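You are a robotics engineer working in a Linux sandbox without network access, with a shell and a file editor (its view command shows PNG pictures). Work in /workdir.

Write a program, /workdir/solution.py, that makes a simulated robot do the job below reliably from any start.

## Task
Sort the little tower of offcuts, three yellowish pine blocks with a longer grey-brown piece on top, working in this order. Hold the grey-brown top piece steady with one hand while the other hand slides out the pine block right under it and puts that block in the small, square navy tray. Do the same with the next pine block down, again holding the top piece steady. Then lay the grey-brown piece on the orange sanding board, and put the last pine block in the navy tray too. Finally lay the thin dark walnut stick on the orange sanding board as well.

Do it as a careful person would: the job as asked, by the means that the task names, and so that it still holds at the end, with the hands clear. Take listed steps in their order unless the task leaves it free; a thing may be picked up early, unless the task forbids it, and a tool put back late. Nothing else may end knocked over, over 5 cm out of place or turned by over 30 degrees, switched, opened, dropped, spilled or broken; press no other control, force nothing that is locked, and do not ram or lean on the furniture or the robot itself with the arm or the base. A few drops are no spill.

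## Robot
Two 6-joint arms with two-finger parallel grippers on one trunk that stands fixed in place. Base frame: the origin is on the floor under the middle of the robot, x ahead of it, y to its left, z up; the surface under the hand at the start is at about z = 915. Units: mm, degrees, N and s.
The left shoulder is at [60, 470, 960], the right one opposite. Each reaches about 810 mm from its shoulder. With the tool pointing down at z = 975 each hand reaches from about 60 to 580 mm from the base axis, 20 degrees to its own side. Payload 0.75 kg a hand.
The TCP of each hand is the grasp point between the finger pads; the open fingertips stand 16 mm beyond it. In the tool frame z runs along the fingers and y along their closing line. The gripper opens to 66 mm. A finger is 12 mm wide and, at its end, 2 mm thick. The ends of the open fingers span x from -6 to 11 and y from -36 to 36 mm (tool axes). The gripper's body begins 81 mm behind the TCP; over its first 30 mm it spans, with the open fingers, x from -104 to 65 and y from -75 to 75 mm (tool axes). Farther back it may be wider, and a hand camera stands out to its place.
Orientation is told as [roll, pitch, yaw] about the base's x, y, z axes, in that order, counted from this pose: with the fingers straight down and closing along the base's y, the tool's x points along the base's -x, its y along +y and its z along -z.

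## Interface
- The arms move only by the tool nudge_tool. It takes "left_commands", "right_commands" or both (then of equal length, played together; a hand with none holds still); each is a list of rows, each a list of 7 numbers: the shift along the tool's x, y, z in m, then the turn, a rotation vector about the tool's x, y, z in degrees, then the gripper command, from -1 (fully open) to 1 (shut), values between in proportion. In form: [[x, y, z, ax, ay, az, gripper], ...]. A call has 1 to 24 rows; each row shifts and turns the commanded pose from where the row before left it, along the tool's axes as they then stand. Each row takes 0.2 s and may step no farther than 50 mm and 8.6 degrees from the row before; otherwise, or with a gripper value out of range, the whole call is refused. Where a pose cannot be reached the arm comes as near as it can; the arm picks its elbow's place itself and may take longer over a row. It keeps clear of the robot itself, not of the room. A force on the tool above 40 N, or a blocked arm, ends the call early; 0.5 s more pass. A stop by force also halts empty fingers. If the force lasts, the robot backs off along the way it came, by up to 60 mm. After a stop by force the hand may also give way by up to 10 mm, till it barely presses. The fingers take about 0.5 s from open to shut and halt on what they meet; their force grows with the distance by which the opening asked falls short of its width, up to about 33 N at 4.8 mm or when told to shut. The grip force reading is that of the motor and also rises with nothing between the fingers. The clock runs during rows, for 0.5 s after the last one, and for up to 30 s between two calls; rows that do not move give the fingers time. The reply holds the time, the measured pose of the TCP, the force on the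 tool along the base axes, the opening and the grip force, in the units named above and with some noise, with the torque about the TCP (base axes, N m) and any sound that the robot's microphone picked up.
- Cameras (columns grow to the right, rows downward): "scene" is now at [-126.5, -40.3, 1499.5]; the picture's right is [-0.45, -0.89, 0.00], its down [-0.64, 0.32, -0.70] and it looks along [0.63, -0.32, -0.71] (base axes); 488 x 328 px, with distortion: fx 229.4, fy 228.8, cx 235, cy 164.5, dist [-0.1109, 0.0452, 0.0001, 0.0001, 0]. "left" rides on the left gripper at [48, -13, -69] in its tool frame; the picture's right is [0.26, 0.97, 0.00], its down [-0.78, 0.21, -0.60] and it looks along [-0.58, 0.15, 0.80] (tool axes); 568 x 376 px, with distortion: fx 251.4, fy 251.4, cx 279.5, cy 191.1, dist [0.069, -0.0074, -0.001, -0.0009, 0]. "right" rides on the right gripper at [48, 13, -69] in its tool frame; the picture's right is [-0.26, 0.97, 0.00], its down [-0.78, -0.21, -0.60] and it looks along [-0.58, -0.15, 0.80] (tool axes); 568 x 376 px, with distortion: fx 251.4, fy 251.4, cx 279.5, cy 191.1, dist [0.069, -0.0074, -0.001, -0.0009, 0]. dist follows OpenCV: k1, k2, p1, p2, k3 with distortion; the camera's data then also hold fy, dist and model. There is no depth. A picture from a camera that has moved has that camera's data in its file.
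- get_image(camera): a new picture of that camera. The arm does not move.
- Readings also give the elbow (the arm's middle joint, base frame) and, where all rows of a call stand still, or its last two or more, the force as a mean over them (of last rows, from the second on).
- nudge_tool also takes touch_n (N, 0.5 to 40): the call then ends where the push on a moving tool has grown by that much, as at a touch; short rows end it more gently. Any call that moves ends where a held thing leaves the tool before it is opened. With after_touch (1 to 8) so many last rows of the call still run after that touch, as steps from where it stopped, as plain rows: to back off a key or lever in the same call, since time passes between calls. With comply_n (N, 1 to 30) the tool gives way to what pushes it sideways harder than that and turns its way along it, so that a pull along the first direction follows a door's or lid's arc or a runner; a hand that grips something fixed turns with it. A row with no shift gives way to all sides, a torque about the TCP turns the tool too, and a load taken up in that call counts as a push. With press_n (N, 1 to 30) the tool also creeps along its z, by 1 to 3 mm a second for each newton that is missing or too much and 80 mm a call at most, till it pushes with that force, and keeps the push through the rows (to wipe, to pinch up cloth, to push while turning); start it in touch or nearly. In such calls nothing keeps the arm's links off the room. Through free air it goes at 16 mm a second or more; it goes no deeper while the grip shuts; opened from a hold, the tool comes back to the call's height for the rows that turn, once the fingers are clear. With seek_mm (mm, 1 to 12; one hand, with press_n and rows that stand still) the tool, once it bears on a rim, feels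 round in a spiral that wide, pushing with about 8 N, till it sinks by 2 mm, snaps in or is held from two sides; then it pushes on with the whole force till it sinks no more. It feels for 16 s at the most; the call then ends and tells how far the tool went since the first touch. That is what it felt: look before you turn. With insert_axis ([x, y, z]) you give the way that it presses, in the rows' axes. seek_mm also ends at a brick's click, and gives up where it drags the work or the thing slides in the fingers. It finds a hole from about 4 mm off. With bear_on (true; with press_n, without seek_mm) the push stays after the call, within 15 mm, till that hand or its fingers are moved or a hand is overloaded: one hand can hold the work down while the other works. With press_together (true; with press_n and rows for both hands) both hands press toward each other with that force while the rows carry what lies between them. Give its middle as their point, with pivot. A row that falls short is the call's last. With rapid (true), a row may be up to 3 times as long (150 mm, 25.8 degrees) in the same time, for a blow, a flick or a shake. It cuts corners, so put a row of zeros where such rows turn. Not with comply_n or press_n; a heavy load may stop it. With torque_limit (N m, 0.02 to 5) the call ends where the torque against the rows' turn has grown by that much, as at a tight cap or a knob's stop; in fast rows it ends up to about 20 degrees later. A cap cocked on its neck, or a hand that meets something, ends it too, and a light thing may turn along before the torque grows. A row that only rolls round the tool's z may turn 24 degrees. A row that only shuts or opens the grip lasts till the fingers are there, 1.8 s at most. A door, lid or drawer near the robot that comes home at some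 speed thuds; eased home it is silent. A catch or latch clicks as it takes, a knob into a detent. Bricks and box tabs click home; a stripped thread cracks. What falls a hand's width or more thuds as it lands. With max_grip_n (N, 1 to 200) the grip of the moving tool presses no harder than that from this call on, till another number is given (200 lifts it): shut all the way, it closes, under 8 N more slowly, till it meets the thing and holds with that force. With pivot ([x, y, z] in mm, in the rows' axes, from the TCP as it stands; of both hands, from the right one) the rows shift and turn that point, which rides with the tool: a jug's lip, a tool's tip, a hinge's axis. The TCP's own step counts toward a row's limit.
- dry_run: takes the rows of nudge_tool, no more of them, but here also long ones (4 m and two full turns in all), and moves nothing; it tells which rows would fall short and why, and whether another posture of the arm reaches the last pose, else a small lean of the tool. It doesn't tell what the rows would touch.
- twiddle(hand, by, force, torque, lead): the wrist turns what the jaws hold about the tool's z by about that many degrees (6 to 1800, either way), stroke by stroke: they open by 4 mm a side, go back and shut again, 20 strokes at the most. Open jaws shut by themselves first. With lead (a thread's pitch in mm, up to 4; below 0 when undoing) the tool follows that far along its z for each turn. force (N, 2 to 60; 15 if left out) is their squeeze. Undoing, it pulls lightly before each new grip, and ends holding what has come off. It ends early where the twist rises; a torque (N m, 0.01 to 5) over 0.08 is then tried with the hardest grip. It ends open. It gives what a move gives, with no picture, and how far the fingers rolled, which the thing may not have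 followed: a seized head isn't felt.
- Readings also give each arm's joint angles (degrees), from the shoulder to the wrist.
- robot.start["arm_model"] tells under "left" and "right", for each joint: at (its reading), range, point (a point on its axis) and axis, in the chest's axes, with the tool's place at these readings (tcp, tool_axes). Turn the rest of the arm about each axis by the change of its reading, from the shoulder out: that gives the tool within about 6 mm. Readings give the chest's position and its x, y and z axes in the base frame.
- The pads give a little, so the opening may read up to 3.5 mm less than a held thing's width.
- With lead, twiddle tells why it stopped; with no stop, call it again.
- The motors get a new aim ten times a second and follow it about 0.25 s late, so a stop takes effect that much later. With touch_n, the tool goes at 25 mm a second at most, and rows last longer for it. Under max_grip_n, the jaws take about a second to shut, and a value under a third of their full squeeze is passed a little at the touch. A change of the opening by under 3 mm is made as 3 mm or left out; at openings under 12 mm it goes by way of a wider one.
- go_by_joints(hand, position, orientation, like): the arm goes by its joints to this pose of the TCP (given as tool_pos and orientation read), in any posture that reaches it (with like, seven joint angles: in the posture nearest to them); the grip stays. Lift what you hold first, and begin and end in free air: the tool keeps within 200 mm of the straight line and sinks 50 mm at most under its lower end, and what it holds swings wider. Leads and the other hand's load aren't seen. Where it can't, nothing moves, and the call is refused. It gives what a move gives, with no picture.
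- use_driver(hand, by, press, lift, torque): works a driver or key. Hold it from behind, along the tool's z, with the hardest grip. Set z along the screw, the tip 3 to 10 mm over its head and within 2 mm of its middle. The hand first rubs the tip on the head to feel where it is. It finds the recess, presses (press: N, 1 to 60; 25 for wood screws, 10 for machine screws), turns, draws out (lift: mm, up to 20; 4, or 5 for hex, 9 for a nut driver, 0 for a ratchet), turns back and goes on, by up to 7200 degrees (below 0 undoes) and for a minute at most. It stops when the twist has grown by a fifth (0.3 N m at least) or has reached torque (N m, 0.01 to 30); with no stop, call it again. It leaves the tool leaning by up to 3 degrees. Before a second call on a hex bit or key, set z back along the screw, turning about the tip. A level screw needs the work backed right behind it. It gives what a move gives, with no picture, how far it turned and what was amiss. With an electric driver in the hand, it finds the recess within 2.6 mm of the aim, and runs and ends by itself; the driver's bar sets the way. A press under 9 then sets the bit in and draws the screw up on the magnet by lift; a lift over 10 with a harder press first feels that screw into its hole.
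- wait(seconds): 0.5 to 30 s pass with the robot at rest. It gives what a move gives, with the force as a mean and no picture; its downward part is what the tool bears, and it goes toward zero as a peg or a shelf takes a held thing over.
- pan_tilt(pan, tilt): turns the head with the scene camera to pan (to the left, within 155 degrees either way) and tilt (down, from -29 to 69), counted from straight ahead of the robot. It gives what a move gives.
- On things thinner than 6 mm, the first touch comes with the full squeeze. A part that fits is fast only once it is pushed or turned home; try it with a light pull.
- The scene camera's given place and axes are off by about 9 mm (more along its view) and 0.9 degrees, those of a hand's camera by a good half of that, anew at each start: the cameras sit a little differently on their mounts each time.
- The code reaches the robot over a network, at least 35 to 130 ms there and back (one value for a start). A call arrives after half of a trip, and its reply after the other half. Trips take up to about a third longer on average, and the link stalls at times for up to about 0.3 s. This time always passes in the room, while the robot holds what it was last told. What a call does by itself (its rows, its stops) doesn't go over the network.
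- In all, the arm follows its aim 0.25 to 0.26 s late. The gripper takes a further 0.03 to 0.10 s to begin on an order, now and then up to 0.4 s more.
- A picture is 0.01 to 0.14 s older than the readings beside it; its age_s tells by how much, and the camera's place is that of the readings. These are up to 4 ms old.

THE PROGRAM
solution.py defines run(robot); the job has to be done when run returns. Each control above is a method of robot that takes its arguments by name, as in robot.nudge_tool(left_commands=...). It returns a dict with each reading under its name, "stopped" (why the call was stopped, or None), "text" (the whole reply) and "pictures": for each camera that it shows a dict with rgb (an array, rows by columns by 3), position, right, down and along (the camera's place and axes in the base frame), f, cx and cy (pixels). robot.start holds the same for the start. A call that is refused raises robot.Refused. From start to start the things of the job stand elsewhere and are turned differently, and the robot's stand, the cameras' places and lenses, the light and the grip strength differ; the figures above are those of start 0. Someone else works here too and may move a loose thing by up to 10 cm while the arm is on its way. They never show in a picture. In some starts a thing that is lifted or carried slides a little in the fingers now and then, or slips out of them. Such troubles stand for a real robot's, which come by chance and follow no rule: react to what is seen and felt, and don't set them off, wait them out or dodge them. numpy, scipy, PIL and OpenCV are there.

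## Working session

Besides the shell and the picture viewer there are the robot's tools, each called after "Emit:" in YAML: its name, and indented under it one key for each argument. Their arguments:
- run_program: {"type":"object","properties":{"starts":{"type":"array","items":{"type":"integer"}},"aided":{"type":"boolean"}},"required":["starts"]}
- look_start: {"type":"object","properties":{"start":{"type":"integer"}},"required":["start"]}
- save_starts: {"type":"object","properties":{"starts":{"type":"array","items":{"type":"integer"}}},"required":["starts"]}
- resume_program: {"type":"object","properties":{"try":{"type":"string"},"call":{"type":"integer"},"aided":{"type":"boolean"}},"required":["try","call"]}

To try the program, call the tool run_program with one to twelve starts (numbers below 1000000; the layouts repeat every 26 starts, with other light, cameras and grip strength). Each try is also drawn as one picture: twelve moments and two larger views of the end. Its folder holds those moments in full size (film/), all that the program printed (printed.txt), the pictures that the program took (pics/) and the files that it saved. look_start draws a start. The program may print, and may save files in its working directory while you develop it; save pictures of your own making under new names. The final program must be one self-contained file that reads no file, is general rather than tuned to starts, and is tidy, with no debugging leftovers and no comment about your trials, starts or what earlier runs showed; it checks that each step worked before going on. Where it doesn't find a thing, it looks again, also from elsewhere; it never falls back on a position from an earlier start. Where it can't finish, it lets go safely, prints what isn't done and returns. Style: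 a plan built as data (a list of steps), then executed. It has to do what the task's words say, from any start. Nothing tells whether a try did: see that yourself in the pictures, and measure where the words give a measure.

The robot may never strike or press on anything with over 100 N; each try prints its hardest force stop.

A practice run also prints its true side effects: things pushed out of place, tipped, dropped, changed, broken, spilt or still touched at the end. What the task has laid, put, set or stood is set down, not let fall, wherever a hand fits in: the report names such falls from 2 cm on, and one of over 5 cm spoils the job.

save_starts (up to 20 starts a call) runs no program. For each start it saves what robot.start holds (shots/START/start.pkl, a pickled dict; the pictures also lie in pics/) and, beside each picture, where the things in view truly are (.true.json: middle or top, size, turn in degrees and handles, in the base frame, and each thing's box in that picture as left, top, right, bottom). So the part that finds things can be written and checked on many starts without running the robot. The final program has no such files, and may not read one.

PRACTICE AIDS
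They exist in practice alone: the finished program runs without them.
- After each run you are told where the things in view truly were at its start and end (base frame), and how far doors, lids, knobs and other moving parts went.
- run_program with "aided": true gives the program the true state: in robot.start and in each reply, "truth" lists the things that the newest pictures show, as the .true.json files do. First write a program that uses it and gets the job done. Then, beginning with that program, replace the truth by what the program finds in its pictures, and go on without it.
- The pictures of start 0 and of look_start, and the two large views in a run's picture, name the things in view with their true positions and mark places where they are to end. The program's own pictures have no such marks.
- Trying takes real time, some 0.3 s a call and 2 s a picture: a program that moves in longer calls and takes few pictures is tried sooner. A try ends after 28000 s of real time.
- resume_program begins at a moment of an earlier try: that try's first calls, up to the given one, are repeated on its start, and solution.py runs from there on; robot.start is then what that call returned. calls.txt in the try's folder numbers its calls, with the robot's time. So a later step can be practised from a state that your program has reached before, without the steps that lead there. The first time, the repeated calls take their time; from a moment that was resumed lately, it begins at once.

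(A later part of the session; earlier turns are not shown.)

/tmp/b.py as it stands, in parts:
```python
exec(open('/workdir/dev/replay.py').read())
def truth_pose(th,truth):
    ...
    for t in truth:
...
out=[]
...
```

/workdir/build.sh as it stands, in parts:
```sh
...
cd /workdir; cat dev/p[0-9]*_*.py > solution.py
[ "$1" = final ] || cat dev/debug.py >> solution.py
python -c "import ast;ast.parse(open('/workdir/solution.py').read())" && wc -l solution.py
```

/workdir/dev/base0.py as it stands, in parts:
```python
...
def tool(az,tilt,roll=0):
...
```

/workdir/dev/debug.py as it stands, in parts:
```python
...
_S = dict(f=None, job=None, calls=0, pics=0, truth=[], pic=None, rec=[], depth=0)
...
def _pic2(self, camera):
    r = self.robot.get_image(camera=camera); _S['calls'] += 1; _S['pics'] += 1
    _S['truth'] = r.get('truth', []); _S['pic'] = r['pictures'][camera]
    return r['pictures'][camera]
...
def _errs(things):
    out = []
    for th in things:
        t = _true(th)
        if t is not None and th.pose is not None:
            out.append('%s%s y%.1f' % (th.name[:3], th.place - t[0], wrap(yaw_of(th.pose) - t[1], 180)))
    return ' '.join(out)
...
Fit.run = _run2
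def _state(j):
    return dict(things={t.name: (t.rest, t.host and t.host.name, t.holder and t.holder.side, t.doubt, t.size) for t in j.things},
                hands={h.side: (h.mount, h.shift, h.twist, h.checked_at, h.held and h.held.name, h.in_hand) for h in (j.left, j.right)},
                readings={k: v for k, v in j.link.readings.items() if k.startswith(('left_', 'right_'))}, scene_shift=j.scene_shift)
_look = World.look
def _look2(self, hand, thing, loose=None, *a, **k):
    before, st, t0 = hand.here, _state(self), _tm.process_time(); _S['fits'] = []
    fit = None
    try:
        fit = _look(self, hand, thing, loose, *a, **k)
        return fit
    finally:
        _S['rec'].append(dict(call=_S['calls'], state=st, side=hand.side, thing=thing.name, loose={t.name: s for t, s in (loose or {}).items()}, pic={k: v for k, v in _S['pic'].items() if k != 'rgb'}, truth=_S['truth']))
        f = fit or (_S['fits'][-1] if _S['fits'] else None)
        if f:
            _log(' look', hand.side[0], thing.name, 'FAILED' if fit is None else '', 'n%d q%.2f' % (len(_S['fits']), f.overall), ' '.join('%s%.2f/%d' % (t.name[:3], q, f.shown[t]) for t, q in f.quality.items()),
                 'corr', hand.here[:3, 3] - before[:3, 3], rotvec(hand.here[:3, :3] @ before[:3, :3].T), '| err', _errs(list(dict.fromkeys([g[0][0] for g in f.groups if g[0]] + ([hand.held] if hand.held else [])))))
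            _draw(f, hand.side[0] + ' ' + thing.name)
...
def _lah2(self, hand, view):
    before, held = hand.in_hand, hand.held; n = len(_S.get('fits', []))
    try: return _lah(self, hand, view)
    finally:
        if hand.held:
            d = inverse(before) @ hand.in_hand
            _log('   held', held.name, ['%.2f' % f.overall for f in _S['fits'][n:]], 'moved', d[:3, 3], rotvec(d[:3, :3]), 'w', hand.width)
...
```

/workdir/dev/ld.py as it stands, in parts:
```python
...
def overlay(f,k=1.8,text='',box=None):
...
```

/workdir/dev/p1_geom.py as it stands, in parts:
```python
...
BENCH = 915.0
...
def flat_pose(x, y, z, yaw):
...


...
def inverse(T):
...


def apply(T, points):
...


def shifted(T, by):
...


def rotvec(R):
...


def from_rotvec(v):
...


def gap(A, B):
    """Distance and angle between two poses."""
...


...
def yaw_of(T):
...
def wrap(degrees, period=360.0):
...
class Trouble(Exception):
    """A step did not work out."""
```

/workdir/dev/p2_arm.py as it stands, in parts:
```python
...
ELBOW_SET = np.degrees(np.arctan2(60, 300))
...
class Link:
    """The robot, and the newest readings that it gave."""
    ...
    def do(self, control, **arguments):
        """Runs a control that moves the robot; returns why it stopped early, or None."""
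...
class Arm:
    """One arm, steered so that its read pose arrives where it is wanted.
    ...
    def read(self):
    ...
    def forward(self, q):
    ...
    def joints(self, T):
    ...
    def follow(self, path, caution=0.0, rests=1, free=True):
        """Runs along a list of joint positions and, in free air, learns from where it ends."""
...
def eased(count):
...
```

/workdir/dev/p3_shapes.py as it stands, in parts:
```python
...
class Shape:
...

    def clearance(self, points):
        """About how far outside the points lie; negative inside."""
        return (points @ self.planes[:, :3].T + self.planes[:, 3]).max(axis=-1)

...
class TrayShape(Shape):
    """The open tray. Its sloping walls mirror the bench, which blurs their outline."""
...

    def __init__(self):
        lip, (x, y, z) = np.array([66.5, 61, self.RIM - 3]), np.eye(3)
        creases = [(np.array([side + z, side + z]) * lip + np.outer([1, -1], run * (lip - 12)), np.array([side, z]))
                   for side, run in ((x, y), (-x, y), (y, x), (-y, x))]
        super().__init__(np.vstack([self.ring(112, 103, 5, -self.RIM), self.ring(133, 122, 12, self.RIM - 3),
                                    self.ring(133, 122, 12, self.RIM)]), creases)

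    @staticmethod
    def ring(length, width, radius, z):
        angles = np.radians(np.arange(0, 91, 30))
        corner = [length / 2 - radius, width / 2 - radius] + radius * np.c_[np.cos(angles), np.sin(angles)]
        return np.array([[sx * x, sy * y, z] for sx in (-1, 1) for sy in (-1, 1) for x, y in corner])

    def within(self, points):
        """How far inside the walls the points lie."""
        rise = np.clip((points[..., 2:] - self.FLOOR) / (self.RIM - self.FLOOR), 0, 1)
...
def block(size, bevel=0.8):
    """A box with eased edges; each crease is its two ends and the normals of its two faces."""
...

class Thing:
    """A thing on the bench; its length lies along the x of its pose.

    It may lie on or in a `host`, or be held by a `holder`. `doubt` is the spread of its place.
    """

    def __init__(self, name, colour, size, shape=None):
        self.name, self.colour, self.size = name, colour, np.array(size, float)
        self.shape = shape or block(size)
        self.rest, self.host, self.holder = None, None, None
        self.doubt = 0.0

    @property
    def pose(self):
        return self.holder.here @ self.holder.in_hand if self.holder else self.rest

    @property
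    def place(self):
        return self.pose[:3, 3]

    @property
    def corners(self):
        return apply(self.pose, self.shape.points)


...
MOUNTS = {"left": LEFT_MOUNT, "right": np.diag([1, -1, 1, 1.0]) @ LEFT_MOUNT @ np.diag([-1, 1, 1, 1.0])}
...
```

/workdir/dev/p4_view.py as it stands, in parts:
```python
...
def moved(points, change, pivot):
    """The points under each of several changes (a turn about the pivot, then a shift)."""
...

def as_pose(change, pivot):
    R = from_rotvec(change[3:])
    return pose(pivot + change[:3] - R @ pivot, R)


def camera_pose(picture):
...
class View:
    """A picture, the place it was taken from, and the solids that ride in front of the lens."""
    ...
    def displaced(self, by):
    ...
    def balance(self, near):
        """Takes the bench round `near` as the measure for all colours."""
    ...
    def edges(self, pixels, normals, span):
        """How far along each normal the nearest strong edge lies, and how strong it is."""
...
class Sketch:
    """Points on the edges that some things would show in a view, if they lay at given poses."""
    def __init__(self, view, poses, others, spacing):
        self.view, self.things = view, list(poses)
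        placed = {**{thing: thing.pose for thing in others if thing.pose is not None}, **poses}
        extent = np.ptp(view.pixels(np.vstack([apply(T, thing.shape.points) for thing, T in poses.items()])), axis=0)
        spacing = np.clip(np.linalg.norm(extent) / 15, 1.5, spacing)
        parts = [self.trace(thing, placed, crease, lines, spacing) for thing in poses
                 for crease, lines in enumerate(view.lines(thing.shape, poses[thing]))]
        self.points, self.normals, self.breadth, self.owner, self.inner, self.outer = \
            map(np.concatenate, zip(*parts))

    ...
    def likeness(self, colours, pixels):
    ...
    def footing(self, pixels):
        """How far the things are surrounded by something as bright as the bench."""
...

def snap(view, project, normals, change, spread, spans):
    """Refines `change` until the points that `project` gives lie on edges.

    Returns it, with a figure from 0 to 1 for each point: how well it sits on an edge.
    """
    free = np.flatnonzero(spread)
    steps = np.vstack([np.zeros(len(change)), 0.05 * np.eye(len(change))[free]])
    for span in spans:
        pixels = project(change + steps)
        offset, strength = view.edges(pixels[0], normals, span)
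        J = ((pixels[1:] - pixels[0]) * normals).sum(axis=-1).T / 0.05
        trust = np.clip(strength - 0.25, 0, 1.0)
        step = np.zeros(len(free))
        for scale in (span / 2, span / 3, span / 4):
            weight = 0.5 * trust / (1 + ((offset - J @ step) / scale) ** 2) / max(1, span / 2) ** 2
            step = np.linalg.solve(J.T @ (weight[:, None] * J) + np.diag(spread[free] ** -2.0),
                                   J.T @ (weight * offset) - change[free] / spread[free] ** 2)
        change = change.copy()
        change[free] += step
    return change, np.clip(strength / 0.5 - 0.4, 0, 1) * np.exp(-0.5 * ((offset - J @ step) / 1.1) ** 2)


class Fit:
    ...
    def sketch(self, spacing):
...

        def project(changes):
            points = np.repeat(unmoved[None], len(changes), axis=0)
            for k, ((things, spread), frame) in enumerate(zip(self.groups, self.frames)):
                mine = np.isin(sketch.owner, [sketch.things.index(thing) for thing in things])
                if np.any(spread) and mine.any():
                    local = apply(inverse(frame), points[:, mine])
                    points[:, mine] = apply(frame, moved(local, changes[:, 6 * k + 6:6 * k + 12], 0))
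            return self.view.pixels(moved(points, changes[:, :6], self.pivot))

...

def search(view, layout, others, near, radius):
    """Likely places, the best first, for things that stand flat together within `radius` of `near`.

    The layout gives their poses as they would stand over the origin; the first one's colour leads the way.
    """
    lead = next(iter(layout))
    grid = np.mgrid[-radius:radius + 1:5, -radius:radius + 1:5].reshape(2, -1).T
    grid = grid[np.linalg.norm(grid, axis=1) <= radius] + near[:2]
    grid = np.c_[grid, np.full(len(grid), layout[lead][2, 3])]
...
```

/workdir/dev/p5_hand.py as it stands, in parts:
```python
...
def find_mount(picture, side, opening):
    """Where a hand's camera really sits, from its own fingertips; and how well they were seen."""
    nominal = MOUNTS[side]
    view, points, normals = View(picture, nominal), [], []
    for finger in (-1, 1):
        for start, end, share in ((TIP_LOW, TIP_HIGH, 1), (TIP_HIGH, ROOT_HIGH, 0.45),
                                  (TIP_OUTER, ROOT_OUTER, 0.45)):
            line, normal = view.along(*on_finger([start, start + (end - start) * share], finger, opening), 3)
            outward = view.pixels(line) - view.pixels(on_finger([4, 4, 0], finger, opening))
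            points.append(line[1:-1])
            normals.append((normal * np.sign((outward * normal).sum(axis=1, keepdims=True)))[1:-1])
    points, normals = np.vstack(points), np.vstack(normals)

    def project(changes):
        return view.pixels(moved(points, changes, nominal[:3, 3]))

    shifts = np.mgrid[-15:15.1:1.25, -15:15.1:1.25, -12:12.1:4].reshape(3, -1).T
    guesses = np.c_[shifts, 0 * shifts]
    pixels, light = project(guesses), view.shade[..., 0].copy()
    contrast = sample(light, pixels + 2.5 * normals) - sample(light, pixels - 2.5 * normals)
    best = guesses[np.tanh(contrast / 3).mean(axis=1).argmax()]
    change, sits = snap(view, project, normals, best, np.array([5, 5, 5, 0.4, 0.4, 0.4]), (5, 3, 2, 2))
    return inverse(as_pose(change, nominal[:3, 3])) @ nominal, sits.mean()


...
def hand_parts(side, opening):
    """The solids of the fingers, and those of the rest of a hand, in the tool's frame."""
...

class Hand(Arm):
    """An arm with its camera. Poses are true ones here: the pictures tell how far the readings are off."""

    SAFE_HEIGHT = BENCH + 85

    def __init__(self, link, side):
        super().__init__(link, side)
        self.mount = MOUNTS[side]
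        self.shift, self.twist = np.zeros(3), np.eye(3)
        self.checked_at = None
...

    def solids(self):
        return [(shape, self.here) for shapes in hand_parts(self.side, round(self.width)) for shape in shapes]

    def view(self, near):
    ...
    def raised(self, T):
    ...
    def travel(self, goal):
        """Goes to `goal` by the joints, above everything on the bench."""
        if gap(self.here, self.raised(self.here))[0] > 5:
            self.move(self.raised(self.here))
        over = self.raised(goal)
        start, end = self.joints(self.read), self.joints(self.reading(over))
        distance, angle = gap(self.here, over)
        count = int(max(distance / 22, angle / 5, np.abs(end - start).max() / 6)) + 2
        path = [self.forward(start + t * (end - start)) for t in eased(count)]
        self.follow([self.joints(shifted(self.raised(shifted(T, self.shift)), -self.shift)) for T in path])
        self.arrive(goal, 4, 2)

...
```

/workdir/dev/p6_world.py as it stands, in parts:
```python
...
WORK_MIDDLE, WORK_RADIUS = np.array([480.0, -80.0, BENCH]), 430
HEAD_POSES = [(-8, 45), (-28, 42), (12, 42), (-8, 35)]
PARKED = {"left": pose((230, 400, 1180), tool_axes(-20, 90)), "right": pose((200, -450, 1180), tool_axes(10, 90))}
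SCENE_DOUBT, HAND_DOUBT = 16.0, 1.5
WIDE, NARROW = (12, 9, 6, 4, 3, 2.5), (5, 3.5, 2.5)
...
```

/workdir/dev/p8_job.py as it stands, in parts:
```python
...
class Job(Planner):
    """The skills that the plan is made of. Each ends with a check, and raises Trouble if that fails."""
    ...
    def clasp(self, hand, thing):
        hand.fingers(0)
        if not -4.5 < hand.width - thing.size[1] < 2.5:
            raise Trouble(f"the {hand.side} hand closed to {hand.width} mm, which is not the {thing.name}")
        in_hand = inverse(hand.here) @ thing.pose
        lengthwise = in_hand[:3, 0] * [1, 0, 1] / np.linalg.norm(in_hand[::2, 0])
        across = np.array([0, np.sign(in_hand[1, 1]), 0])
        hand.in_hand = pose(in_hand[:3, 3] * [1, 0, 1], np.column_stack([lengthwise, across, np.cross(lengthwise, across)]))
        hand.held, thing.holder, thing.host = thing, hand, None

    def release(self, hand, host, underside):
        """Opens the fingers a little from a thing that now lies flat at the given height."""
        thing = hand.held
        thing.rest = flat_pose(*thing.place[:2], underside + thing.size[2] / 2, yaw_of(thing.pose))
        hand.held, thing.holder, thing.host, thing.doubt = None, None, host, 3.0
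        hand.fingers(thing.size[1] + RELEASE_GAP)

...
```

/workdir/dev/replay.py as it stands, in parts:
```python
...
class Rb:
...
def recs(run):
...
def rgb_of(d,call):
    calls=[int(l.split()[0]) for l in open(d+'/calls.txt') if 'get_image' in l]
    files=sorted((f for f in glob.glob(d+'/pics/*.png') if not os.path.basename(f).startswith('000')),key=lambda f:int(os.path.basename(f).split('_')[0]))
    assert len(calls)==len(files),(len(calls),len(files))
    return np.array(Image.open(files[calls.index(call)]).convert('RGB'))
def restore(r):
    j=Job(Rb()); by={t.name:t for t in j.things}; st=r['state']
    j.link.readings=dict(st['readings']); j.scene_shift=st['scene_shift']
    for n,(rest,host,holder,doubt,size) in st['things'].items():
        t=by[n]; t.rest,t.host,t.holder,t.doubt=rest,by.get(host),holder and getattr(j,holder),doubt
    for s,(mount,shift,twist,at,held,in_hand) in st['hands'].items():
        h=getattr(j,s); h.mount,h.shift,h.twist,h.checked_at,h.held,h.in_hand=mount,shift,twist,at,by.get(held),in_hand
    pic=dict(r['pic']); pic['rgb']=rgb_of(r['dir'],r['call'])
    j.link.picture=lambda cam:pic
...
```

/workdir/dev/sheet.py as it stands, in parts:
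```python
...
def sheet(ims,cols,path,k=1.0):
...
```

View /workdir/v/s.png

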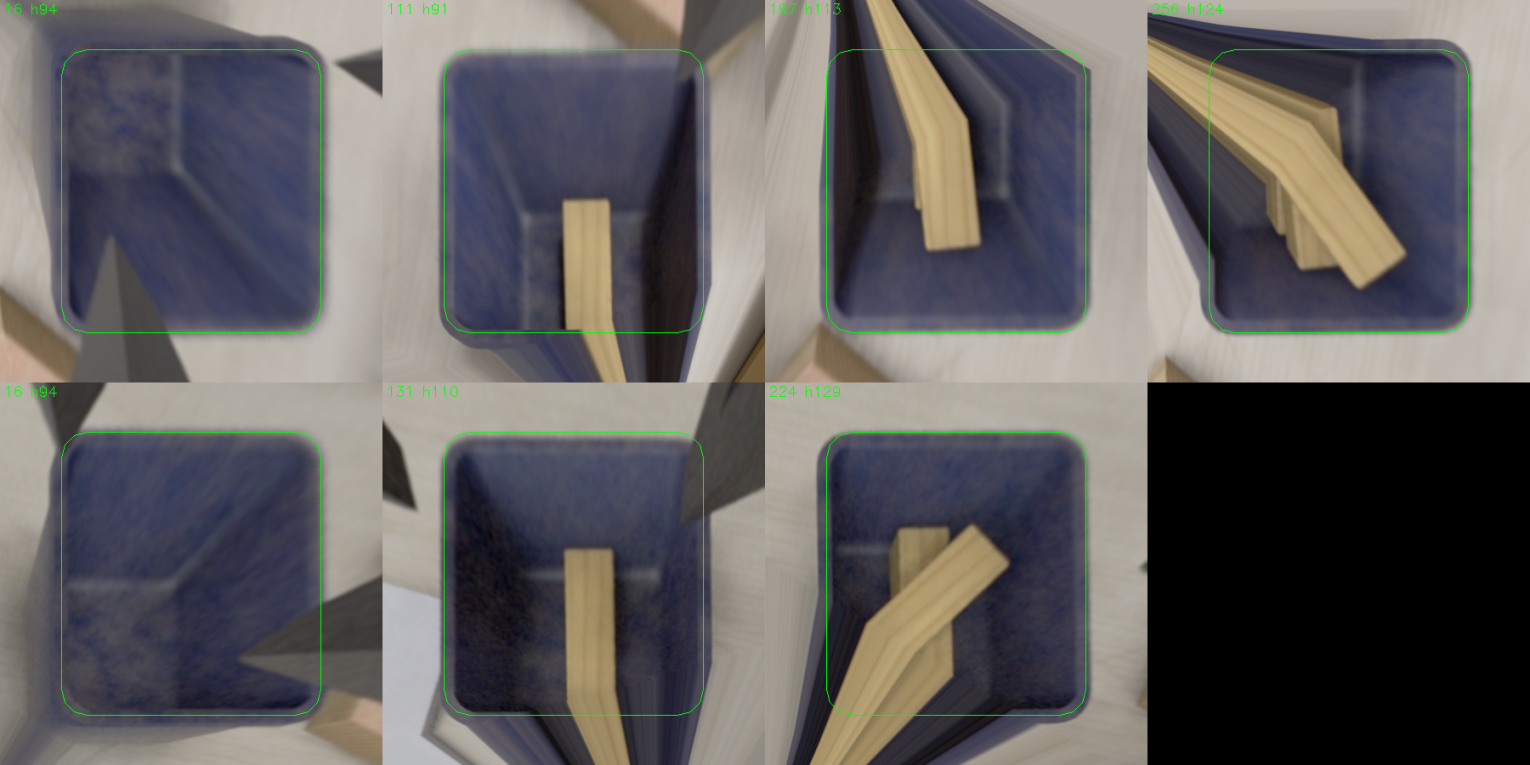

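```bash
cd /workdir; cp -r dev /tmp/dev_v1; python - <<'EOF'
exec(open('/workdir/dev/ed.py').read())
# shapes
s=open('dev/p3_shapes.py').read()
a=s.index("        lip, (x, y, z) = np.array([66.5");b=s.index("    @staticmethod")
s=s[:a]+'''        lip, (x, y, z) = np.array([68.5, 63.5, self.RIM - 4]), np.eye(3)
        creases = [((side + z) * lip + np.outer([1, -1], run * (lip - 14)), np.array([side, z]))
                   for side, run in ((x, y), (-x, y), (y, x), (-y, x))]
        super().__init__(np.vstack([self.ring(112, 103, 5, -self.RIM), self.ring(137, 127, 14, self.RIM - 4),
                                    self.ring(136, 126, 14, self.RIM)]), creases)

'''+s[b:]
a=s.index("class Thing:");b=s.index("    @property\n    def place")
s=s[:a]+'''class Thing:
    """A thing of the job, with its length along the x of its pose.

    It lies on the bench, or else it goes along with the `host` that it lies on or the `holder` that has it.
    """

    def __init__(self, name, colour, size, shape=None):
        self.name, self.colour, self.size = name, colour, np.array(size, float)
        self.shape = shape or block(size)
        self.rest, self.host, self.holder = None, None, None

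    @property
    def pose(self):
        if self.holder:
            return self.holder.here @ self.rest
        return self.host.pose @ self.rest if self.host else self.rest

    def put_at(self, T, host=None):
        self.rest, self.host, self.holder = inverse(host.pose) @ T if host else T, host, None

'''+s[b:]
open('dev/p3_shapes.py','w').write(s)
# view
s=open('dev/p4_view.py').read()
s=s.replace("def as_pose(change, pivot):\n    R = from_rotvec(change[3:])\n    return pose(pivot + change[:3] - R @ pivot, R)","def as_pose(change):\n    return pose(change[:3], from_rotvec(change[3:]))")
s=s.replace("        placed = {**{thing: thing.pose for thing in others if thing.pose is not None}, **poses}\n","        placed = {**others, **poses}\n")
a=s.index("def snap(");b=s.index("def search(")
s=s[:a]+'''def snap(view, project, normals, units, spans):
    """Refines some errors, in units of their spread, until the points that `project` gives lie on edges.

    Returns them, their covariance, and a figure from 0 to 1 for each point: how well it sits on an edge.
    """
    unit = np.eye(len(units))
    for span in spans:
        pixels = project(np.vstack([units, units + 0.01 * unit]))
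        offset, strength = view.edges(pixels[0], normals, span)
        J = ((pixels[1:] - pixels[0]) * normals).sum(axis=-1).T / 0.01
        trust = np.clip(strength - 0.25, 0, 1.0) * min(0.6, 45 / len(normals)) / max(1, span / 2) ** 2
        step = np.zeros(len(units))
        for scale in (span / 2, span / 3, span / 4):
            weight = trust / (1 + ((offset - J @ step) / scale) ** 2)
            covariance = np.linalg.inv(J.T @ (weight[:, None] * J) + unit)
            step = covariance @ (J.T @ (weight * offset) - units)
        units = units + step
    return units, covariance, np.clip(strength / 0.5 - 0.4, 0, 1) * np.exp(-0.5 * ((offset - J @ step) / 1.1) ** 2)


class Fit:
    """Matches groups of things to a picture; `others` may stand in the way. Both give each thing's pose.

    The `change` that it finds is three shifts and three turns for the camera, about `pivot`, and the same
    for each group, along its first thing's own axes. A `doubt` is the covariance that the change may have.
    """

    def __init__(self, view, pivot, groups, others):
        self.view, self.pivot, self.groups, self.others = view, pivot, groups, others
        self.frames = [next(iter(group.values())) for group in groups]
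        self.change = np.zeros(6 + 6 * len(groups))
        self.quality, self.shown = (dict.fromkeys(self.poses, 0) for _ in range(2))
        self.overall = self.merit = self.surprise = 0.0
        self.doubt_left = None

    @property
    def camera_move(self):
        return pose(self.pivot) @ inverse(as_pose(-self.change[:6])) @ pose(-self.pivot)

    @property
    def poses(self):
        return {thing: frame @ as_pose(change) @ inverse(frame) @ T
                for group, frame, change in zip(self.groups, self.frames, self.change[6:].reshape(-1, 6))
                for thing, T in group.items()}

    def sketch(self, spacing):
        """The sketch as things stand, and a function that gives its pixels for other changes."""
        sketch = Sketch(self.view.displaced(self.camera_move), self.poses, self.others, spacing)
        parts = []
        for group, frame, change in zip(self.groups, self.frames, self.change[6:].reshape(-1, 6)):
            mine = np.isin(sketch.owner, [sketch.things.index(thing) for thing in group])
            parts.append((frame, apply(inverse(frame @ as_pose(change)), sketch.points[mine])))

        def project(changes):
            points = np.hstack([apply(frame, moved(local, changes[:, 6 * k + 6:6 * k + 12], 0))
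                                for k, (frame, local) in enumerate(parts)])
            return self.view.pixels(moved(points, -changes[:, :6], self.pivot))

        return sketch, project

    @staticmethod
    def root(doubt):
        variances, directions = np.linalg.eigh(doubt)
        return directions[:, variances > 1e-6] * np.sqrt(variances[variances > 1e-6])

    def explore(self, doubt):
        """Narrows a cloud of guesses, round by round, until they agree to within a few pixels."""
        random, root = np.random.default_rng(0), self.root(doubt)
        middle, cloud = np.zeros(root.shape[1]), np.eye(root.shape[1])
        for _ in range(8):
            sketch, project = self.sketch(7)
            if len(sketch.points) < 8:
                break
            units = middle + random.standard_normal((1200, len(middle))) @ np.linalg.cholesky(cloud).T
            pixels = project(units @ root.T)
            scatter = (pixels * sketch.normals).sum(axis=-1).std(axis=0).mean()
            merit = sketch.merit(pixels, np.clip(0.7 * scatter, 2, 12)) - 0.004 * (units ** 2).sum(axis=1)
            best = units[np.argsort(-merit)[:40]]
            middle, cloud = best.mean(axis=0), 1.3 * np.cov(best.T) + 0.03 ** 2 * np.eye(len(middle))
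            self.change = root @ middle
            if scatter < 2:
                break
        return self

    def polish(self, doubt):
        """Snaps to the edges, and notes how well they fit and how unlikely the change is."""
        root = self.root(doubt)
        units = np.linalg.lstsq(root, self.change, rcond=None)[0]
        self.overall = self.merit = 0.0
        for spans in ((5, 3), (2, 2)):
            sketch, project = self.sketch(3.5)
            if len(sketch.points) < 8:
                return self
            units, covariance, sits = snap(self.view, lambda u: project(u @ root.T), sketch.normals, units, spans)
            self.change = root @ units
        pixels = project(self.change[None])
        sits *= np.clip(2.5 * sketch.likeness(sketch.inner, pixels - sketch.step(3.5))[0], 0, 1)
        self.merit = sketch.merit(pixels, 2.5)[0] * sketch.footing(pixels)[0]
        for owner, thing in enumerate(sketch.things):
            mine = sits[sketch.owner == owner]
            self.shown[thing], self.quality[thing] = len(mine), mine.sum() / max(len(mine), 1)
        self.overall, self.surprise, self.doubt_left = sits.mean(), units @ units, root @ covariance @ root.T
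        return self

    def run(self, doubt):
        return self.explore(doubt).polish(doubt)


'''+s[b:]
open('dev/p4_view.py','w').write(s)
# hand
s=open('dev/p5_hand.py').read()
s=s.replace('''    def project(changes):
        return view.pixels(moved(points, changes, nominal[:3, 3]))

    shifts = np.mgrid[-15:15.1:1.25, -15:15.1:1.25, -12:12.1:4].reshape(3, -1).T
    guesses = np.c_[shifts, 0 * shifts]
''','''    spread, lens = np.array([5, 5, 5, 0.4, 0.4, 0.4]), nominal[:3, 3]

    def project(units):
        return view.pixels(moved(points, units * spread, lens))

    shifts = np.mgrid[-15:15.1:1.25, -15:15.1:1.25, -12:12.1:4].reshape(3, -1).T
    guesses = np.c_[shifts, 0 * shifts] / spread
''')
s=s.replace('''    change, sits = snap(view, project, normals, best, np.array([5, 5, 5, 0.4, 0.4, 0.4]), (5, 3, 2, 2))
    return inverse(as_pose(change, nominal[:3, 3])) @ nominal, sits.mean()
''','''    units, _, sits = snap(view, project, normals, best, (5, 3, 2, 2))
    return pose(lens) @ inverse(as_pose(units * spread)) @ pose(-lens) @ nominal, sits.mean()
''')
a=s.index("class Hand(Arm):");b=s.index("    def solids(self):")
s=s[:a]+'''class Viewer:
    """Something with a camera, whose read pose is off by `flaws` that its pictures gradually reveal.

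    SPREAD is how large they are likely to be. The last six shift and turn it, and come and go as it moves.
    """

    SPREAD = ()

    def __init__(self):
        self.flaws, self.last_posture = np.zeros(len(self.SPREAD)), None

    @property
    def here(self):
        return self.pose_with(self.flaws)

    def sensitivity(self):
        """How each flaw shifts and turns it, along the base axes."""
        here = self.here
        others = [self.pose_with(self.flaws + 0.01 * e) for e in np.eye(len(self.flaws))]
        return np.array([np.r_[(T - here)[:3, 3], rotvec(T[:3, :3] @ here[:3, :3].T)] for T in others]).T / 0.01

    def believe(self, T):
        change = inverse(self.here) @ T
        self.flaws[-6:] += np.r_[change[:3, 3], rotvec(change[:3, :3])]


class Head(Viewer):
    """The scene camera."""

    SPREAD = np.r_[8, 8, 12, [0.8] * 3, [1] * 3, [0.12] * 3]

    def __init__(self, link, hands):
        super().__init__()
        self.link, self.hands, self.side = link, hands, "scene"
        self.read, self.posture, self.held = None, np.full(2, np.inf), None

    def pose_with(self, flaws):
        return self.read @ as_pose(flaws[:6] + flaws[6:])

    def turn_to(self, pan, tilt):
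        if (self.posture != (pan, tilt)).any():
            self.link.do("pan_tilt", pan=pan, tilt=tilt)
            self.posture = np.array([pan, tilt])

    def view(self, near):
        picture = self.link.picture("scene")
        self.read = camera_pose(picture)
        return View(picture, self.here, [solid for hand in self.hands for solid in hand.solids()]).balance(near)


class Hand(Arm, Viewer):
    """An arm with its camera, steered by true poses.

    Its lasting flaws are an offset for each joint, the sag of shoulder and elbow, and the seat of the tool.
    """

    SPREAD = np.r_[1.1, 0.7, 0.8, 2.2, 0.9, 2.8, [0.6] * 2, [1.5] * 3, [0.5] * 3, [1.3] * 3, [0.4] * 3]
    SAFE_HEIGHT = BENCH + 85

    def __init__(self, link, side):
        Arm.__init__(self, link, side)
        Viewer.__init__(self)
        self.mount, self.held = MOUNTS[side], None

    @property
    def posture(self):
        return self.joints(self.read)

    @property
    def in_hand(self):
        return self.held.rest

    def bends(self, q, flaws):
        upper, fore = np.sin(np.radians([q[1] + ELBOW_SET, q[1] + q[2]]))
        return flaws[:6] + np.r_[0, flaws[6:8] * [upper + 0.6 * fore - 0.9, fore - 0.9], 0, 0, 0]

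    def pose_with(self, flaws):
        q = self.posture
        return self.forward(q + self.bends(q, flaws)) @ as_pose(flaws[8:14] + flaws[14:])

    def reading(self, T):
        q = self.joints(T @ inverse(as_pose(self.flaws[8:14] + self.flaws[14:])))
        return self.forward(q - self.bends(q - self.flaws[:6], self.flaws))

    def take(self, thing, T):
        """Notes that it holds a thing at about the pose T; the fingers have centred it and set it square."""
        seen = inverse(self.here) @ T
        along = seen[:3, 0] * [1, 0, 1] / np.linalg.norm(seen[::2, 0])
        across = np.array([0, np.sign(seen[1, 1]), 0])
        thing.rest = pose(seen[:3, 3] * [1, 0, 1], np.column_stack([along, across, np.cross(along, across)]))
        self.held, thing.holder, thing.host = thing, self, None

'''+s[b:]
s=s.replace('''        return [(shape, self.here) for shapes in hand_parts(self.side, round(self.width)) for shape in shapes]
''','''        here = self.here
        return [(shape, here) for shapes in hand_parts(self.side, round(self.width)) for shape in shapes]
''')
s=s.replace('''        start, end = self.joints(self.read), self.joints(self.reading(over))
''','''        start, end = self.joints(self.here), self.joints(over)
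''')
s=s.replace('''        path = [self.forward(start + t * (end - start)) for t in eased(count)]
        self.follow([self.joints(shifted(self.raised(shifted(T, self.shift)), -self.shift)) for T in path])
''','''        path = [self.raised(self.forward(start + t * (end - start))) for t in eased(count)]
        self.follow([self.joints(self.reading(T)) for T in path])
''')
open('dev/p5_hand.py','w').write(s)
# world
s=open('dev/p6_world.py').read()
a=s.index("SCENE_DOUBT, HAND_DOUBT");b=s.index("    def clearance(self")
s=s[:a]+'''FLAT = [0, 1, 5]
GOOD_FIT = 0.55


def doubt_of(*spreads):
    return np.diag(np.square(np.concatenate(spreads, dtype=float)))


class World:
    """The hands, the head and the things of the job, kept up to date from the pictures by a Kalman filter.

    Its `doubt` covers the flaws of each viewer, and the place and turn of each thing that lies on the bench.
    """

    def __init__(self, robot):
        self.link = Link(robot)
        self.left, self.right = Hand(self.link, "left"), Hand(self.link, "right")
        self.head = Head(self.link, (self.left, self.right))
        self.viewers = [self.left, self.right, self.head]
        self.top = Thing("top pine block", "pine", (100, 30, 18))
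        self.middle = Thing("middle pine block", "pine", (85, 30, 15))
        self.bottom = Thing("bottom pine block", "pine", (85, 30, 12))
        self.grey = Thing("grey-brown piece", "grey", (130, 40, 12))
        self.stick = Thing("walnut stick", "walnut", (110, 12, 10))
        self.board = Thing("sanding board", "orange", (215, 160, 18))
        self.tray = Thing("navy tray", "navy", (137, 127, 55), TrayShape())
        self.things = [self.bottom, self.middle, self.top, self.grey, self.tray, self.board, self.stick]
        height = self.bottom.size[2] / 2
        for thing in (self.middle, self.top, self.grey):
            thing.host, thing.rest = self.bottom, pose((0, 0, height + thing.size[2] / 2))
            height += thing.size[2]
        spreads = [viewer.SPREAD for viewer in self.viewers] + [np.zeros(3)] * len(self.things)
        self.doubt = doubt_of(*spreads)
        self.slots = dict(zip(self.viewers + self.things,
                              np.split(np.arange(len(self.doubt)), np.cumsum([len(s) for s in spreads]))))

    def other(self, hand):
        return self.right if hand is self.left else self.left

    def pile(self, thing):
        """A thing and all that stand together with it, from the lowest up."""
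        base = thing.host or thing
        return [base] + sorted((t for t in self.things if t.host is base), key=lambda t: t.rest[2, 3])

    def placed(self, but=()):
        return {t: t.pose for t in self.things if t not in but and (t.host or t).rest is not None}

    def loosen(self, who, keep, spread):
        """Lets the last entries of someone's doubt fade to the share `keep`, and adds new doubt to them."""
        slots = self.slots[who][-len(spread):]
        self.doubt[slots] *= keep
        self.doubt[:, slots] *= keep
        self.doubt[slots, slots] += np.square(spread)

    def view(self, viewer, near):
        """A new picture. The passing flaws have faded with the change of posture since the last one."""
        change = np.inf if viewer.last_posture is None else np.abs(viewer.posture - viewer.last_posture).max()
        keep, viewer.last_posture = 0.9 * np.exp(-change / 30), viewer.posture
        viewer.flaws[-6:] *= keep
        self.loosen(viewer, keep, viewer.SPREAD[-6:] * np.sqrt(1 - keep ** 2))
        view = viewer.view(near)
        if viewer.held:
            self.look_at_held(viewer, view)
        return view

    def bearing(self, viewer, base):
        """How the entries of the doubt bear on a fit's change of camera and thing."""
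        H = np.zeros((12, len(self.doubt)))
        H[:6, self.slots[viewer]] = viewer.sensitivity()
        H[np.add(FLAT, 6), self.slots[base]] = 1
        return H

    def fit_doubt(self, viewer, base, loose, afresh=None):
        """The doubt for a fit. With `afresh`, the thing has that spread, whatever was known of it."""
        H = self.bearing(viewer, base)
        doubt = doubt_of(np.zeros(12), *loose.values())
        doubt[:12, :12] = H @ self.doubt @ H.T
        if afresh:
            doubt[6:12] = doubt[:, 6:12] = 0
            doubt[np.add(FLAT, 6), np.add(FLAT, 6)] = np.square(afresh)
        return doubt

    def new_fit(self, viewer, view, base, loose, at):
        """A fit that starts with the base at the pose `at`. The contents of tray and board are left out."""
        poses = {t: at if t is base else at @ t.rest for t in self.pile(base)}
        group = {t: T for t, T in poses.items() if t is base or (base is self.bottom and t not in loose)}
        groups = [group] + [{t: poses.get(t, t.pose)} for t in loose]
        return Fit(view, viewer.here[:3, 3], groups, {**self.placed([viewer.held, base]), **poses})

    def seek(self, viewer, view, base, loose, near, radius):
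        """Fits for the likely places of a base within `radius` of `near`."""
        known = base.rest is not None
        yaw = yaw_of(base.pose) if known else -90
        layout = self.new_fit(viewer, view, base, loose, flat_pose(0, 0, near[2], 0)).groups[0]
        places = search(view, layout, self.placed([viewer.held, *self.pile(base)]), near, radius)[:4]
        places = [flat_pose(*at[:2, 3], near[2], yaw + wrap(yaw_of(at) - yaw, 180)) for at in places]
        doubt = self.fit_doubt(viewer, base, loose, (8, 8, 5))
        return [self.new_fit(viewer, view, base, loose, at).run(doubt) for at in places]

    def absorb(self, viewer, fit, loose, afresh):
        """Takes in what a fit has shown."""
        base = next(iter(fit.groups[0]))
        if afresh:
            self.loosen(base, 0, (60, 60, 20))
            if not fit.polish(self.fit_doubt(viewer, base, loose)).overall:
                return
        H, true, poses = self.bearing(viewer, base), fit.camera_move @ viewer.here, fit.poses
        expected = H @ self.doubt @ H.T
        gain = self.doubt @ H.T @ np.linalg.pinv(expected, 1e-10, hermitian=True)
        self.doubt -= gain @ (expected - fit.doubt_left[:12, :12]) @ gain.T
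        self.doubt = (self.doubt + self.doubt.T) / 2
        change = gain @ fit.change[:12]
        for other in self.viewers:
            other.flaws += change[self.slots[other]]
        for other in self.placed([base]):
            if not other.host and not other.holder:
                x, y, yaw = change[self.slots[other]]
                other.rest = other.rest @ flat_pose(x, y, 0, yaw)
        viewer.believe(true)
        base.put_at(poses[base])
        for thing in loose:
            if fit.quality[thing] > 0.5 and fit.shown[thing] > 15:
                if thing.holder:
                    thing.holder.take(thing, poses[thing])
                else:
                    thing.put_at(poses[thing], thing.host)

    def survey(self, things):
        """Finds things with the scene camera, turning the head for those that it misses."""
        missing = list(things)
        for pan, tilt in HEAD_POSES:
            self.head.turn_to(pan, tilt)
            view = self.view(self.head, WORK_MIDDLE)
            for thing in list(missing):
                fits = self.seek(self.head, view, thing, {}, WORK_MIDDLE + [0, 0, thing.size[2] / 2], WORK_RADIUS)
                fits = [fit for fit in fits if fit.overall > GOOD_FIT and fit.merit > 0.3]
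                if fits:
                    before = self.head.here
                    self.absorb(self.head, max(fits, key=lambda fit: fit.overall * fit.merit), {}, afresh=True)
                    view = view.displaced(self.head.here @ inverse(before))
                    missing.remove(thing)
            if not missing:
                return
        raise Trouble("cannot find the " + ", ".join(thing.name for thing in missing))

    def look(self, hand, thing, loose=None):
        """Corrects the hand's pose and the place of a thing's pile from a new picture.

        `loose` gives the spreads of those things that may have moved by themselves.
        """
        base, loose = thing.host or thing, loose or {}
        view = self.view(hand, base.place)
        self.loosen(base, 1, (0.2, 0.2, 0.1))

        def standing(fit):
            return fit.overall - 0.004 * fit.surprise

        expected = best = self.new_fit(hand, view, base, loose, base.pose).run(self.fit_doubt(hand, base, loose))
        if standing(expected) < 0.66:
            fits = self.seek(hand, view, base, loose, base.place, 150)
            fits.append(self.new_fit(hand, view, base, loose, base.pose).run(self.fit_doubt(hand, base, loose, (10, 10, 5))))
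            best = max([expected] + fits, key=lambda fit: standing(fit) + 0.1 * (fit is expected)
                       - 0.001 * gap(fit.poses[base], base.pose)[1])
        if best.overall < GOOD_FIT:
            raise Trouble(f"the {hand.side} camera does not show the {thing.name} where it should be")
        self.absorb(hand, best, loose, afresh=best is not expected)
        return best

    def look_at_held(self, hand, view):
        """Sees how the held thing lies in the fingers now."""
        held, fingers = hand.held, view.blockers[:-1]
        view.blockers = fingers
        for spread in ((2, 0.7, 1.5, 1, 2, 1), (12, 0.7, 6, 1, 12, 1)):
            fit = Fit(view, held.place, [{held: held.pose}], {}).run(doubt_of(np.zeros(6), spread))
            if fit.overall > 0.68:
                held.rest = inverse(hand.here) @ fit.poses[held]
                break
        view.blockers = fingers + [(held.shape, held.pose)]

'''+s[b:]
open('dev/p6_world.py','w').write(s)
# job
s=open('dev/p8_job.py').read()
a=s.index("        in_hand = inverse(hand.here) @ thing.pose");b=s.index("    def release(")
s=s[:a]+"        hand.take(thing, thing.pose)\n\n"+s[b:]
s=s.replace('''        thing.rest = flat_pose(*thing.place[:2], underside + thing.size[2] / 2, yaw_of(thing.pose))
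        hand.held, thing.holder, thing.host, thing.doubt = None, None, host, 3.0
''','''        thing.put_at(flat_pose(*thing.place[:2], underside + thing.size[2] / 2, yaw_of(thing.pose)), host)
        hand.held = None
        self.loosen(thing, 0, (3, 3, 3))
        if host is self.tray:
            self.loosen(host, 1, (2, 2, 1))
''')
open('dev/p8_job.py','w').write(s)
# debug
s=open('dev/debug.py').read()
s=s.replace("if t is not None and th.pose is not None:","if t is not None and (th.host or th).rest is not None:")
a=s.index("def _state(j):");b=s.index("_look = World.look")
s=s[:a]+'''def _state(j):
    return copy.deepcopy(dict(things={t.name: (t.rest, t.host and t.host.name, t.holder and t.holder.side, t.size) for t in j.things},
                hands={h.side: (h.mount, h.flaws, h.last_posture, h.held and h.held.name) for h in (j.left, j.right)}, head=(j.head.flaws, j.head.posture, j.head.last_posture),
                readings={k: v for k, v in j.link.readings.items() if k.startswith(('left_', 'right_'))}, doubt=j.doubt))
'''+s[b:]
s=s.replace("'n%d q%.2f' % (len(_S['fits']), f.overall)","'n%d q%.2f s%.0f' % (len(_S['fits']), f.overall, f.surprise)")
s=s.replace("[g[0][0] for g in f.groups if g[0]]","[next(iter(g)) for g in f.groups]")
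s=s.replace("""'corr', hand.here[:3, 3] - before[:3, 3], rotvec(hand.here[:3, :3] @ before[:3, :3].T), '| err'""","""'corr %.1f %.1f' % gap(before, hand.here), '| err'""")
s=s.replace("before, held = hand.in_hand, hand.held;","before, held = hand.in_hand.copy(), hand.held;")
open('dev/debug.py','w').write(s)
s=open('dev/replay.py').read()
a=s.index("    j.link.readings=");b=s.index("    pic=dict(")
s=s[:a]+'''    st=copy.deepcopy(st); j.link.readings=dict(st['readings']); j.doubt=st['doubt']
    for n,(rest,host,holder,size) in st['things'].items():
        t=by[n]; t.rest,t.host,t.holder=rest,by.get(host),holder and getattr(j,holder)
        if (size!=t.size).any(): t.size=size;t.shape=block(size)
    for s,(mount,flaws,at,held) in st['hands'].items():
        h=getattr(j,s); h.mount,h.flaws,h.last_posture,h.held=mount,flaws,at,by.get(held)
    j.head.flaws,j.head.posture,j.head.last_posture=st['head']
'''+s[b:]
open('dev/replay.py','w').write(s)
EOF
cat > /tmp/e.py <<'EOF'
# replays a v1 run's pictures through the new filter, with thing changes taken from the old state
exec(open('/workdir/dev/replay.py').read())
exec(open('/tmp/b.py').read().split("out=[]")[0].split("\n",1)[1])
import time
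R=recs(sys.argv[1]);d=R[0]['dir'];j=Job(Rb());by={t.name:t for t in j.things}
calls=[int(l.split()[0]) for l in open(d+'/calls.txt') if 'get_image' in l]
f=sorted(glob.glob(d+'/pics/*scene.json'))[1];pic=json.load(open(f));pic['rgb']=np.array(Image.open(f[:-4]+'png').convert('RGB'))
j.link.readings=dict(R[0]['state']['readings']);j.link.readings['left_tool_pos']=[230,400,1180];j.link.do=lambda *a,**k:None;j.link.picture=lambda c:pic
t0=time.time();j.survey([j.bottom,j.tray,j.board,j.stick]);print('survey %.1fs'%(time.time()-t0),[(t.name[:3],t.place,round(yaw_of(t.pose))) for t in(j.bottom,j.tray,j.board,j.stick)])
old=None
for r in R:
    st=r['state'];j.link.readings=dict(st['readings'])
    for s,v in st['hands'].items(): getattr(j,s).mount=v[0];getattr(j,s).held=by.get(v[4])
    for n,(rest,host,holder,doubt,size) in st['things'].items():
        t=by[n]
        if holder: 
            if not t.holder or old['things'][n][2]!=holder: t.holder=getattr(j,holder);t.host=None;t.rest=st['hands'][holder][5]
        elif old and (t.holder or (t.host and t.host.name)!=host or gap(rest,old['things'][n][0])[0]>25 and t.colour=='pine' and t is not j.bottom):
            h=getattr(j,r['side']);v=st['hands'][r['side']];oldhere=pose(h.read[:3,3]+v[1],v[2]@h.read[:3,:3]);T=h.here@inverse(oldhere)@rest
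            t.put_at(flat_pose(*T[:2,3],rest[2,3],yaw_of(T)),by.get(host));j.loosen(t,0,(3,3,3))
    old=st
    pic=dict(r['pic']);pic['rgb']=rgb_of(d,r['call']);h=getattr(j,r['side']);b=h.here;t=by[r['thing']];t0=time.time()
    try:
        f=j.look(h,t,{by[n]:s for n,s in r['loose'].items()});base=t.host or t;T=truth_pose(base,r['truth'])
        print(r['call'],h.side[0],t.name[:3],'H' if h.held else ' ','q%.2f s%.0f'%(f.overall,f.surprise),' '.join('%s%.2f/%d' % (t.name[:3], q, f.shown[t]) for t, q in f.quality.items()),'corr %.1f %.1f'%gap(b,h.here),'' if T is None else 'err %s %.1f'%((base.place-T[:3,3])[:2],yaw_of(base.pose)-yaw_of(T)),'%.1fs'%(time.time()-t0))
    except Trouble as e: print(r['call'],e)
print(j.left.flaws,j.right.flaws,j.head.flaws,sep='\n')
EOF
export OMP_NUM_THREADS=1; python /tmp/e.py 011_start1
```

```text
survey 6.9s [('bot', array([372.2,  60.6, 921. ]), -90), ('nav', array([522.6, 140.5, 942.5]), -167), ('san', array([ 561.4, -147.3,  924. ]), -104), ('wal', array([ 396.5, -268.6,  920. ]), -137)]
13 l bot   q0.83 s3 bot0.99/34 mid0.88/5 top0.99/5 gre0.78/128 corr 3.8 2.1 err [ 4.3 -3.4] 0.5 0.2s
16 l nav   q0.76 s6 nav0.76/133 corr 3.7 1.0 err [ 0.8 -8. ] 0.6 0.2s
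22 r gre   q0.86 s4 bot0.78/2 mid0.69/1 top0.54/16 gre0.89/142 corr 4.8 5.6 err [ 1.2 -4.8] 0.0 0.3s
27 r gre   q0.81 s4 bot0.96/6 mid0.97/4 top0.89/5 gre0.80/192 corr 2.7 0.5 err [ 2.8 -4.5] 0.1 0.2s
31 r gre   q0.76 s1 bot0.95/26 mid0.97/5 top0.91/8 gre0.73/226 corr 0.7 0.2 err [ 3.  -4.1] 0.2 0.3s
38 r bot H q0.95 s0 bot0.95/30 mid0.96/5 top0.98/2 corr 0.2 0.1 err [ 3.  -4.1] 0.1 0.6s
44 l top   q0.92 s2 bot0.00/0 mid0.00/0 top0.90/37 gre0.93/64 corr 5.0 1.5 err [ 3.1 -4.1] -0.0 0.3s
47 l top   q0.86 s1 bot0.97/36 mid0.76/15 top0.85/42 gre0.82/60 corr 0.7 0.2 err [ 3.3 -3.4] 0.1 0.3s
51 l top   q0.85 s1 bot0.96/40 mid0.88/16 top0.83/49 gre0.81/77 corr 0.6 0.1 err [ 3.  -3.4] 0.1 0.3s
57 l top   q0.85 s0 bot0.95/40 mid0.93/15 top0.88/49 gre0.75/75 corr 0.3 0.0 err [ 2.9 -3.4] 0.1 0.3s
65 l top   q0.88 s1 bot0.78/27 mid0.94/5 gre0.88/44 top0.94/43 corr 0.3 0.2 err [ 2.6 -3.5] 0.2 0.3s
69 l top   q0.85 s0 bot0.99/18 mid1.00/2 gre0.91/73 top0.75/75 corr 0.9 0.2 err [ 2.5 -3.4] 0.2 0.3s
73 l top   q0.70 s1 bot0.99/18 mid0.00/0 gre0.57/79 top0.75/108 corr 0.3 0.1 err [ 2.5 -3.7] 0.2 0.4s
81 l top   q0.75 s0 bot1.00/16 mid0.00/0 gre0.76/79 top0.71/112 corr 0.2 0.1 err [ 2.5 -3.9] 0.2 0.4s
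85 l bot H q0.76 s0 bot0.00/0 mid0.00/0 gre0.76/35 corr 0.2 0.0 err [ 2.5 -3.8] 0.2 0.3s
96 l top   q0.85 s7 top0.85/119 corr 2.1 0.3 err [-0.4 -4.2] -0.1 0.2s
100 l top   q0.78 s0 top0.78/154 corr 0.9 0.1 err [-0.3 -3.9] -0.1 0.2s
103 l top   q0.72 s1 top0.72/190 corr 0.7 0.1 err [-0.1 -3.9] -0.1 0.2s
106 l top   q0.72 s0 top0.72/183 corr 0.2 0.0 err [-0.1 -3.7] -0.1 0.2s
113 l nav H q0.81 s0 nav0.81/77 corr 0.9 0.1 err [11.4 -1.6] 0.6 1.2s
116 l nav H q0.58 s0 nav0.58/72 corr 0.0 0.0 err [-13.3  -7.1] 0.3 1.8s
119 l nav H q0.98 s0 nav0.98/97 corr 0.1 0.3 err [-12.9  -6.6] 0.3 0.4s
131 l nav   q0.80 s2 nav0.71/140 top1.00/70 corr 0.8 0.2 err [-11.2  -5.6] 0.4 0.3s
139 r bot H q0.94 s0 bot0.96/23 mid0.88/8 corr 0.1 0.1 err [ 2.2 -3.9] 0.2 0.6s
143 r bot H q0.96 s0 bot0.95/25 mid0.97/7 corr 0.1 0.1 err [ 2.2 -3.8] 0.2 0.5s
149 l mid   q0.91 s2 bot0.00/0 mid0.94/30 gre0.90/62 corr 1.3 0.2 err [ 2.2 -3.7] 0.3 0.2s
152 l mid   q0.91 s2 bot0.96/41 mid0.89/32 gre0.89/74 corr 1.1 0.1 err [ 2.1 -3.8] 0.3 0.1s
157 l mid   q0.78 s1 bot0.92/42 mid0.90/38 gre0.68/107 corr 0.6 0.0 err [ 2.1 -4. ] 0.3 0.2s
164 l mid   q0.79 s1 bot0.94/42 mid0.90/39 gre0.69/110 corr 0.4 0.0 err [ 2.1 -4.1] 0.3 0.2s
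172 l mid   q0.81 s0 bot0.72/19 gre0.77/61 mid0.90/45 corr 0.2 0.1 err [ 2.2 -4.1] 0.2 0.2s
176 l mid   q0.81 s0 bot0.00/0 gre0.79/71 mid0.82/105 corr 0.5 0.1 err [ 2.2 -4. ] 0.3 0.2s
179 l mid   q0.83 s0 bot0.00/0 gre0.86/88 mid0.80/118 corr 0.2 0.0 err [ 2.2 -4. ] 0.2 0.3s
183 l bot H q0.95 s0 bot0.00/0 gre0.95/48 corr 0.2 0.1 err [ 2.2 -4. ] 0.2 0.2s
194 l mid   q0.84 s5 mid0.84/105 corr 2.0 0.2 err [ 0.2 -4.7] -0.1 0.1s
198 l mid   q0.78 s1 mid0.78/144 corr 1.1 0.1 err [ 0.3 -4.4] -0.1 0.1s
202 l mid   q0.74 s0 mid0.74/187 corr 0.3 0.1 err [ 0.3 -4.2] 0.0 0.2s
209 l nav H q0.95 s8 nav0.95/74 corr 2.4 1.0 err [  3.3 -15.1] 0.8 1.1s
212 l nav H q0.96 s3 nav0.96/119 corr 3.3 0.8 err [-0.3 -3.1] 1.3 1.4s
224 l nav   q0.96 s1 nav0.98/133 mid0.94/67 corr 0.5 0.1 err [-0.1 -3. ] 1.1 0.2s
232 r san H q0.79 s3 san0.79/165 corr 1.7 0.5 err [ 0.7 -5.6] 0.1 0.5s
235 the right camera does not show the sanding board where it should be
246 r san   q0.89 s2 san0.94/136 gre0.83/112 corr 0.7 0.1 err [ 0.9 -5.4] 0.1 0.2s
253 l bot   q0.86 s1 bot0.86/100 corr 2.2 0.2 err [ 2. -4.] 0.3 0.1s
257 l bot   q0.79 s0 bot0.79/157 corr 0.3 0.1 err [ 1.9 -3.9] 0.3 0.1s
261 l bot   q0.78 s0 bot0.78/199 corr 0.4 0.1 err [ 1.9 -3.9] 0.3 0.2s
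268 l nav H q0.92 s2 nav0.92/62 corr 1.8 0.2 err [ 0.6 -2.2] 0.8 0.2s
[ 1.2 -0.1 -0.  -3.6 -0.1  1.8  0.5 -0.3  0.5 -0.  -1.2  0.1 -0.1  0.1  0.5 -0.4  0.4 -0.2  0.2  0.1]
[ 0.3 -0.1 -0.1 -2.  -0.  -3.8  0.3 -0.1  0.7  0.1 -0.4 -0.1 -0.2 -0.1  0.4 -0.1  0.8 -0.  -0.  -0. ]
[ 6.3 -2.2  7.6 -0.5  0.4  0.2  0.1 -0.   0.  -0.   0.   0. ]
```

```bash
cd /workdir; python - <<'EOF'
s=open('/tmp/e.py').read()
s=s.replace("old=None\n","old=None;ims=[];SHOW=[int(a) for a in sys.argv[2:]]\n")
s=s.replace("        print(r['call'],h.side[0]","        if r['call'] in SHOW: ims.append(overlay(f,k=1.35,text=str(r['call']),box=(0,0,568,250)))\n        if t.colour in('navy','orange') or not SHOW: print(r['call'],h.side[0]")
s+="if ims: sheet(ims,2,'/workdir/v/s.png')\n"
open('/tmp/e.py','w').write(s)
EOF
python /tmp/e.py 011_start1 16 113 116 131 209 212 >/dev/null
```

```text
(no output)
```

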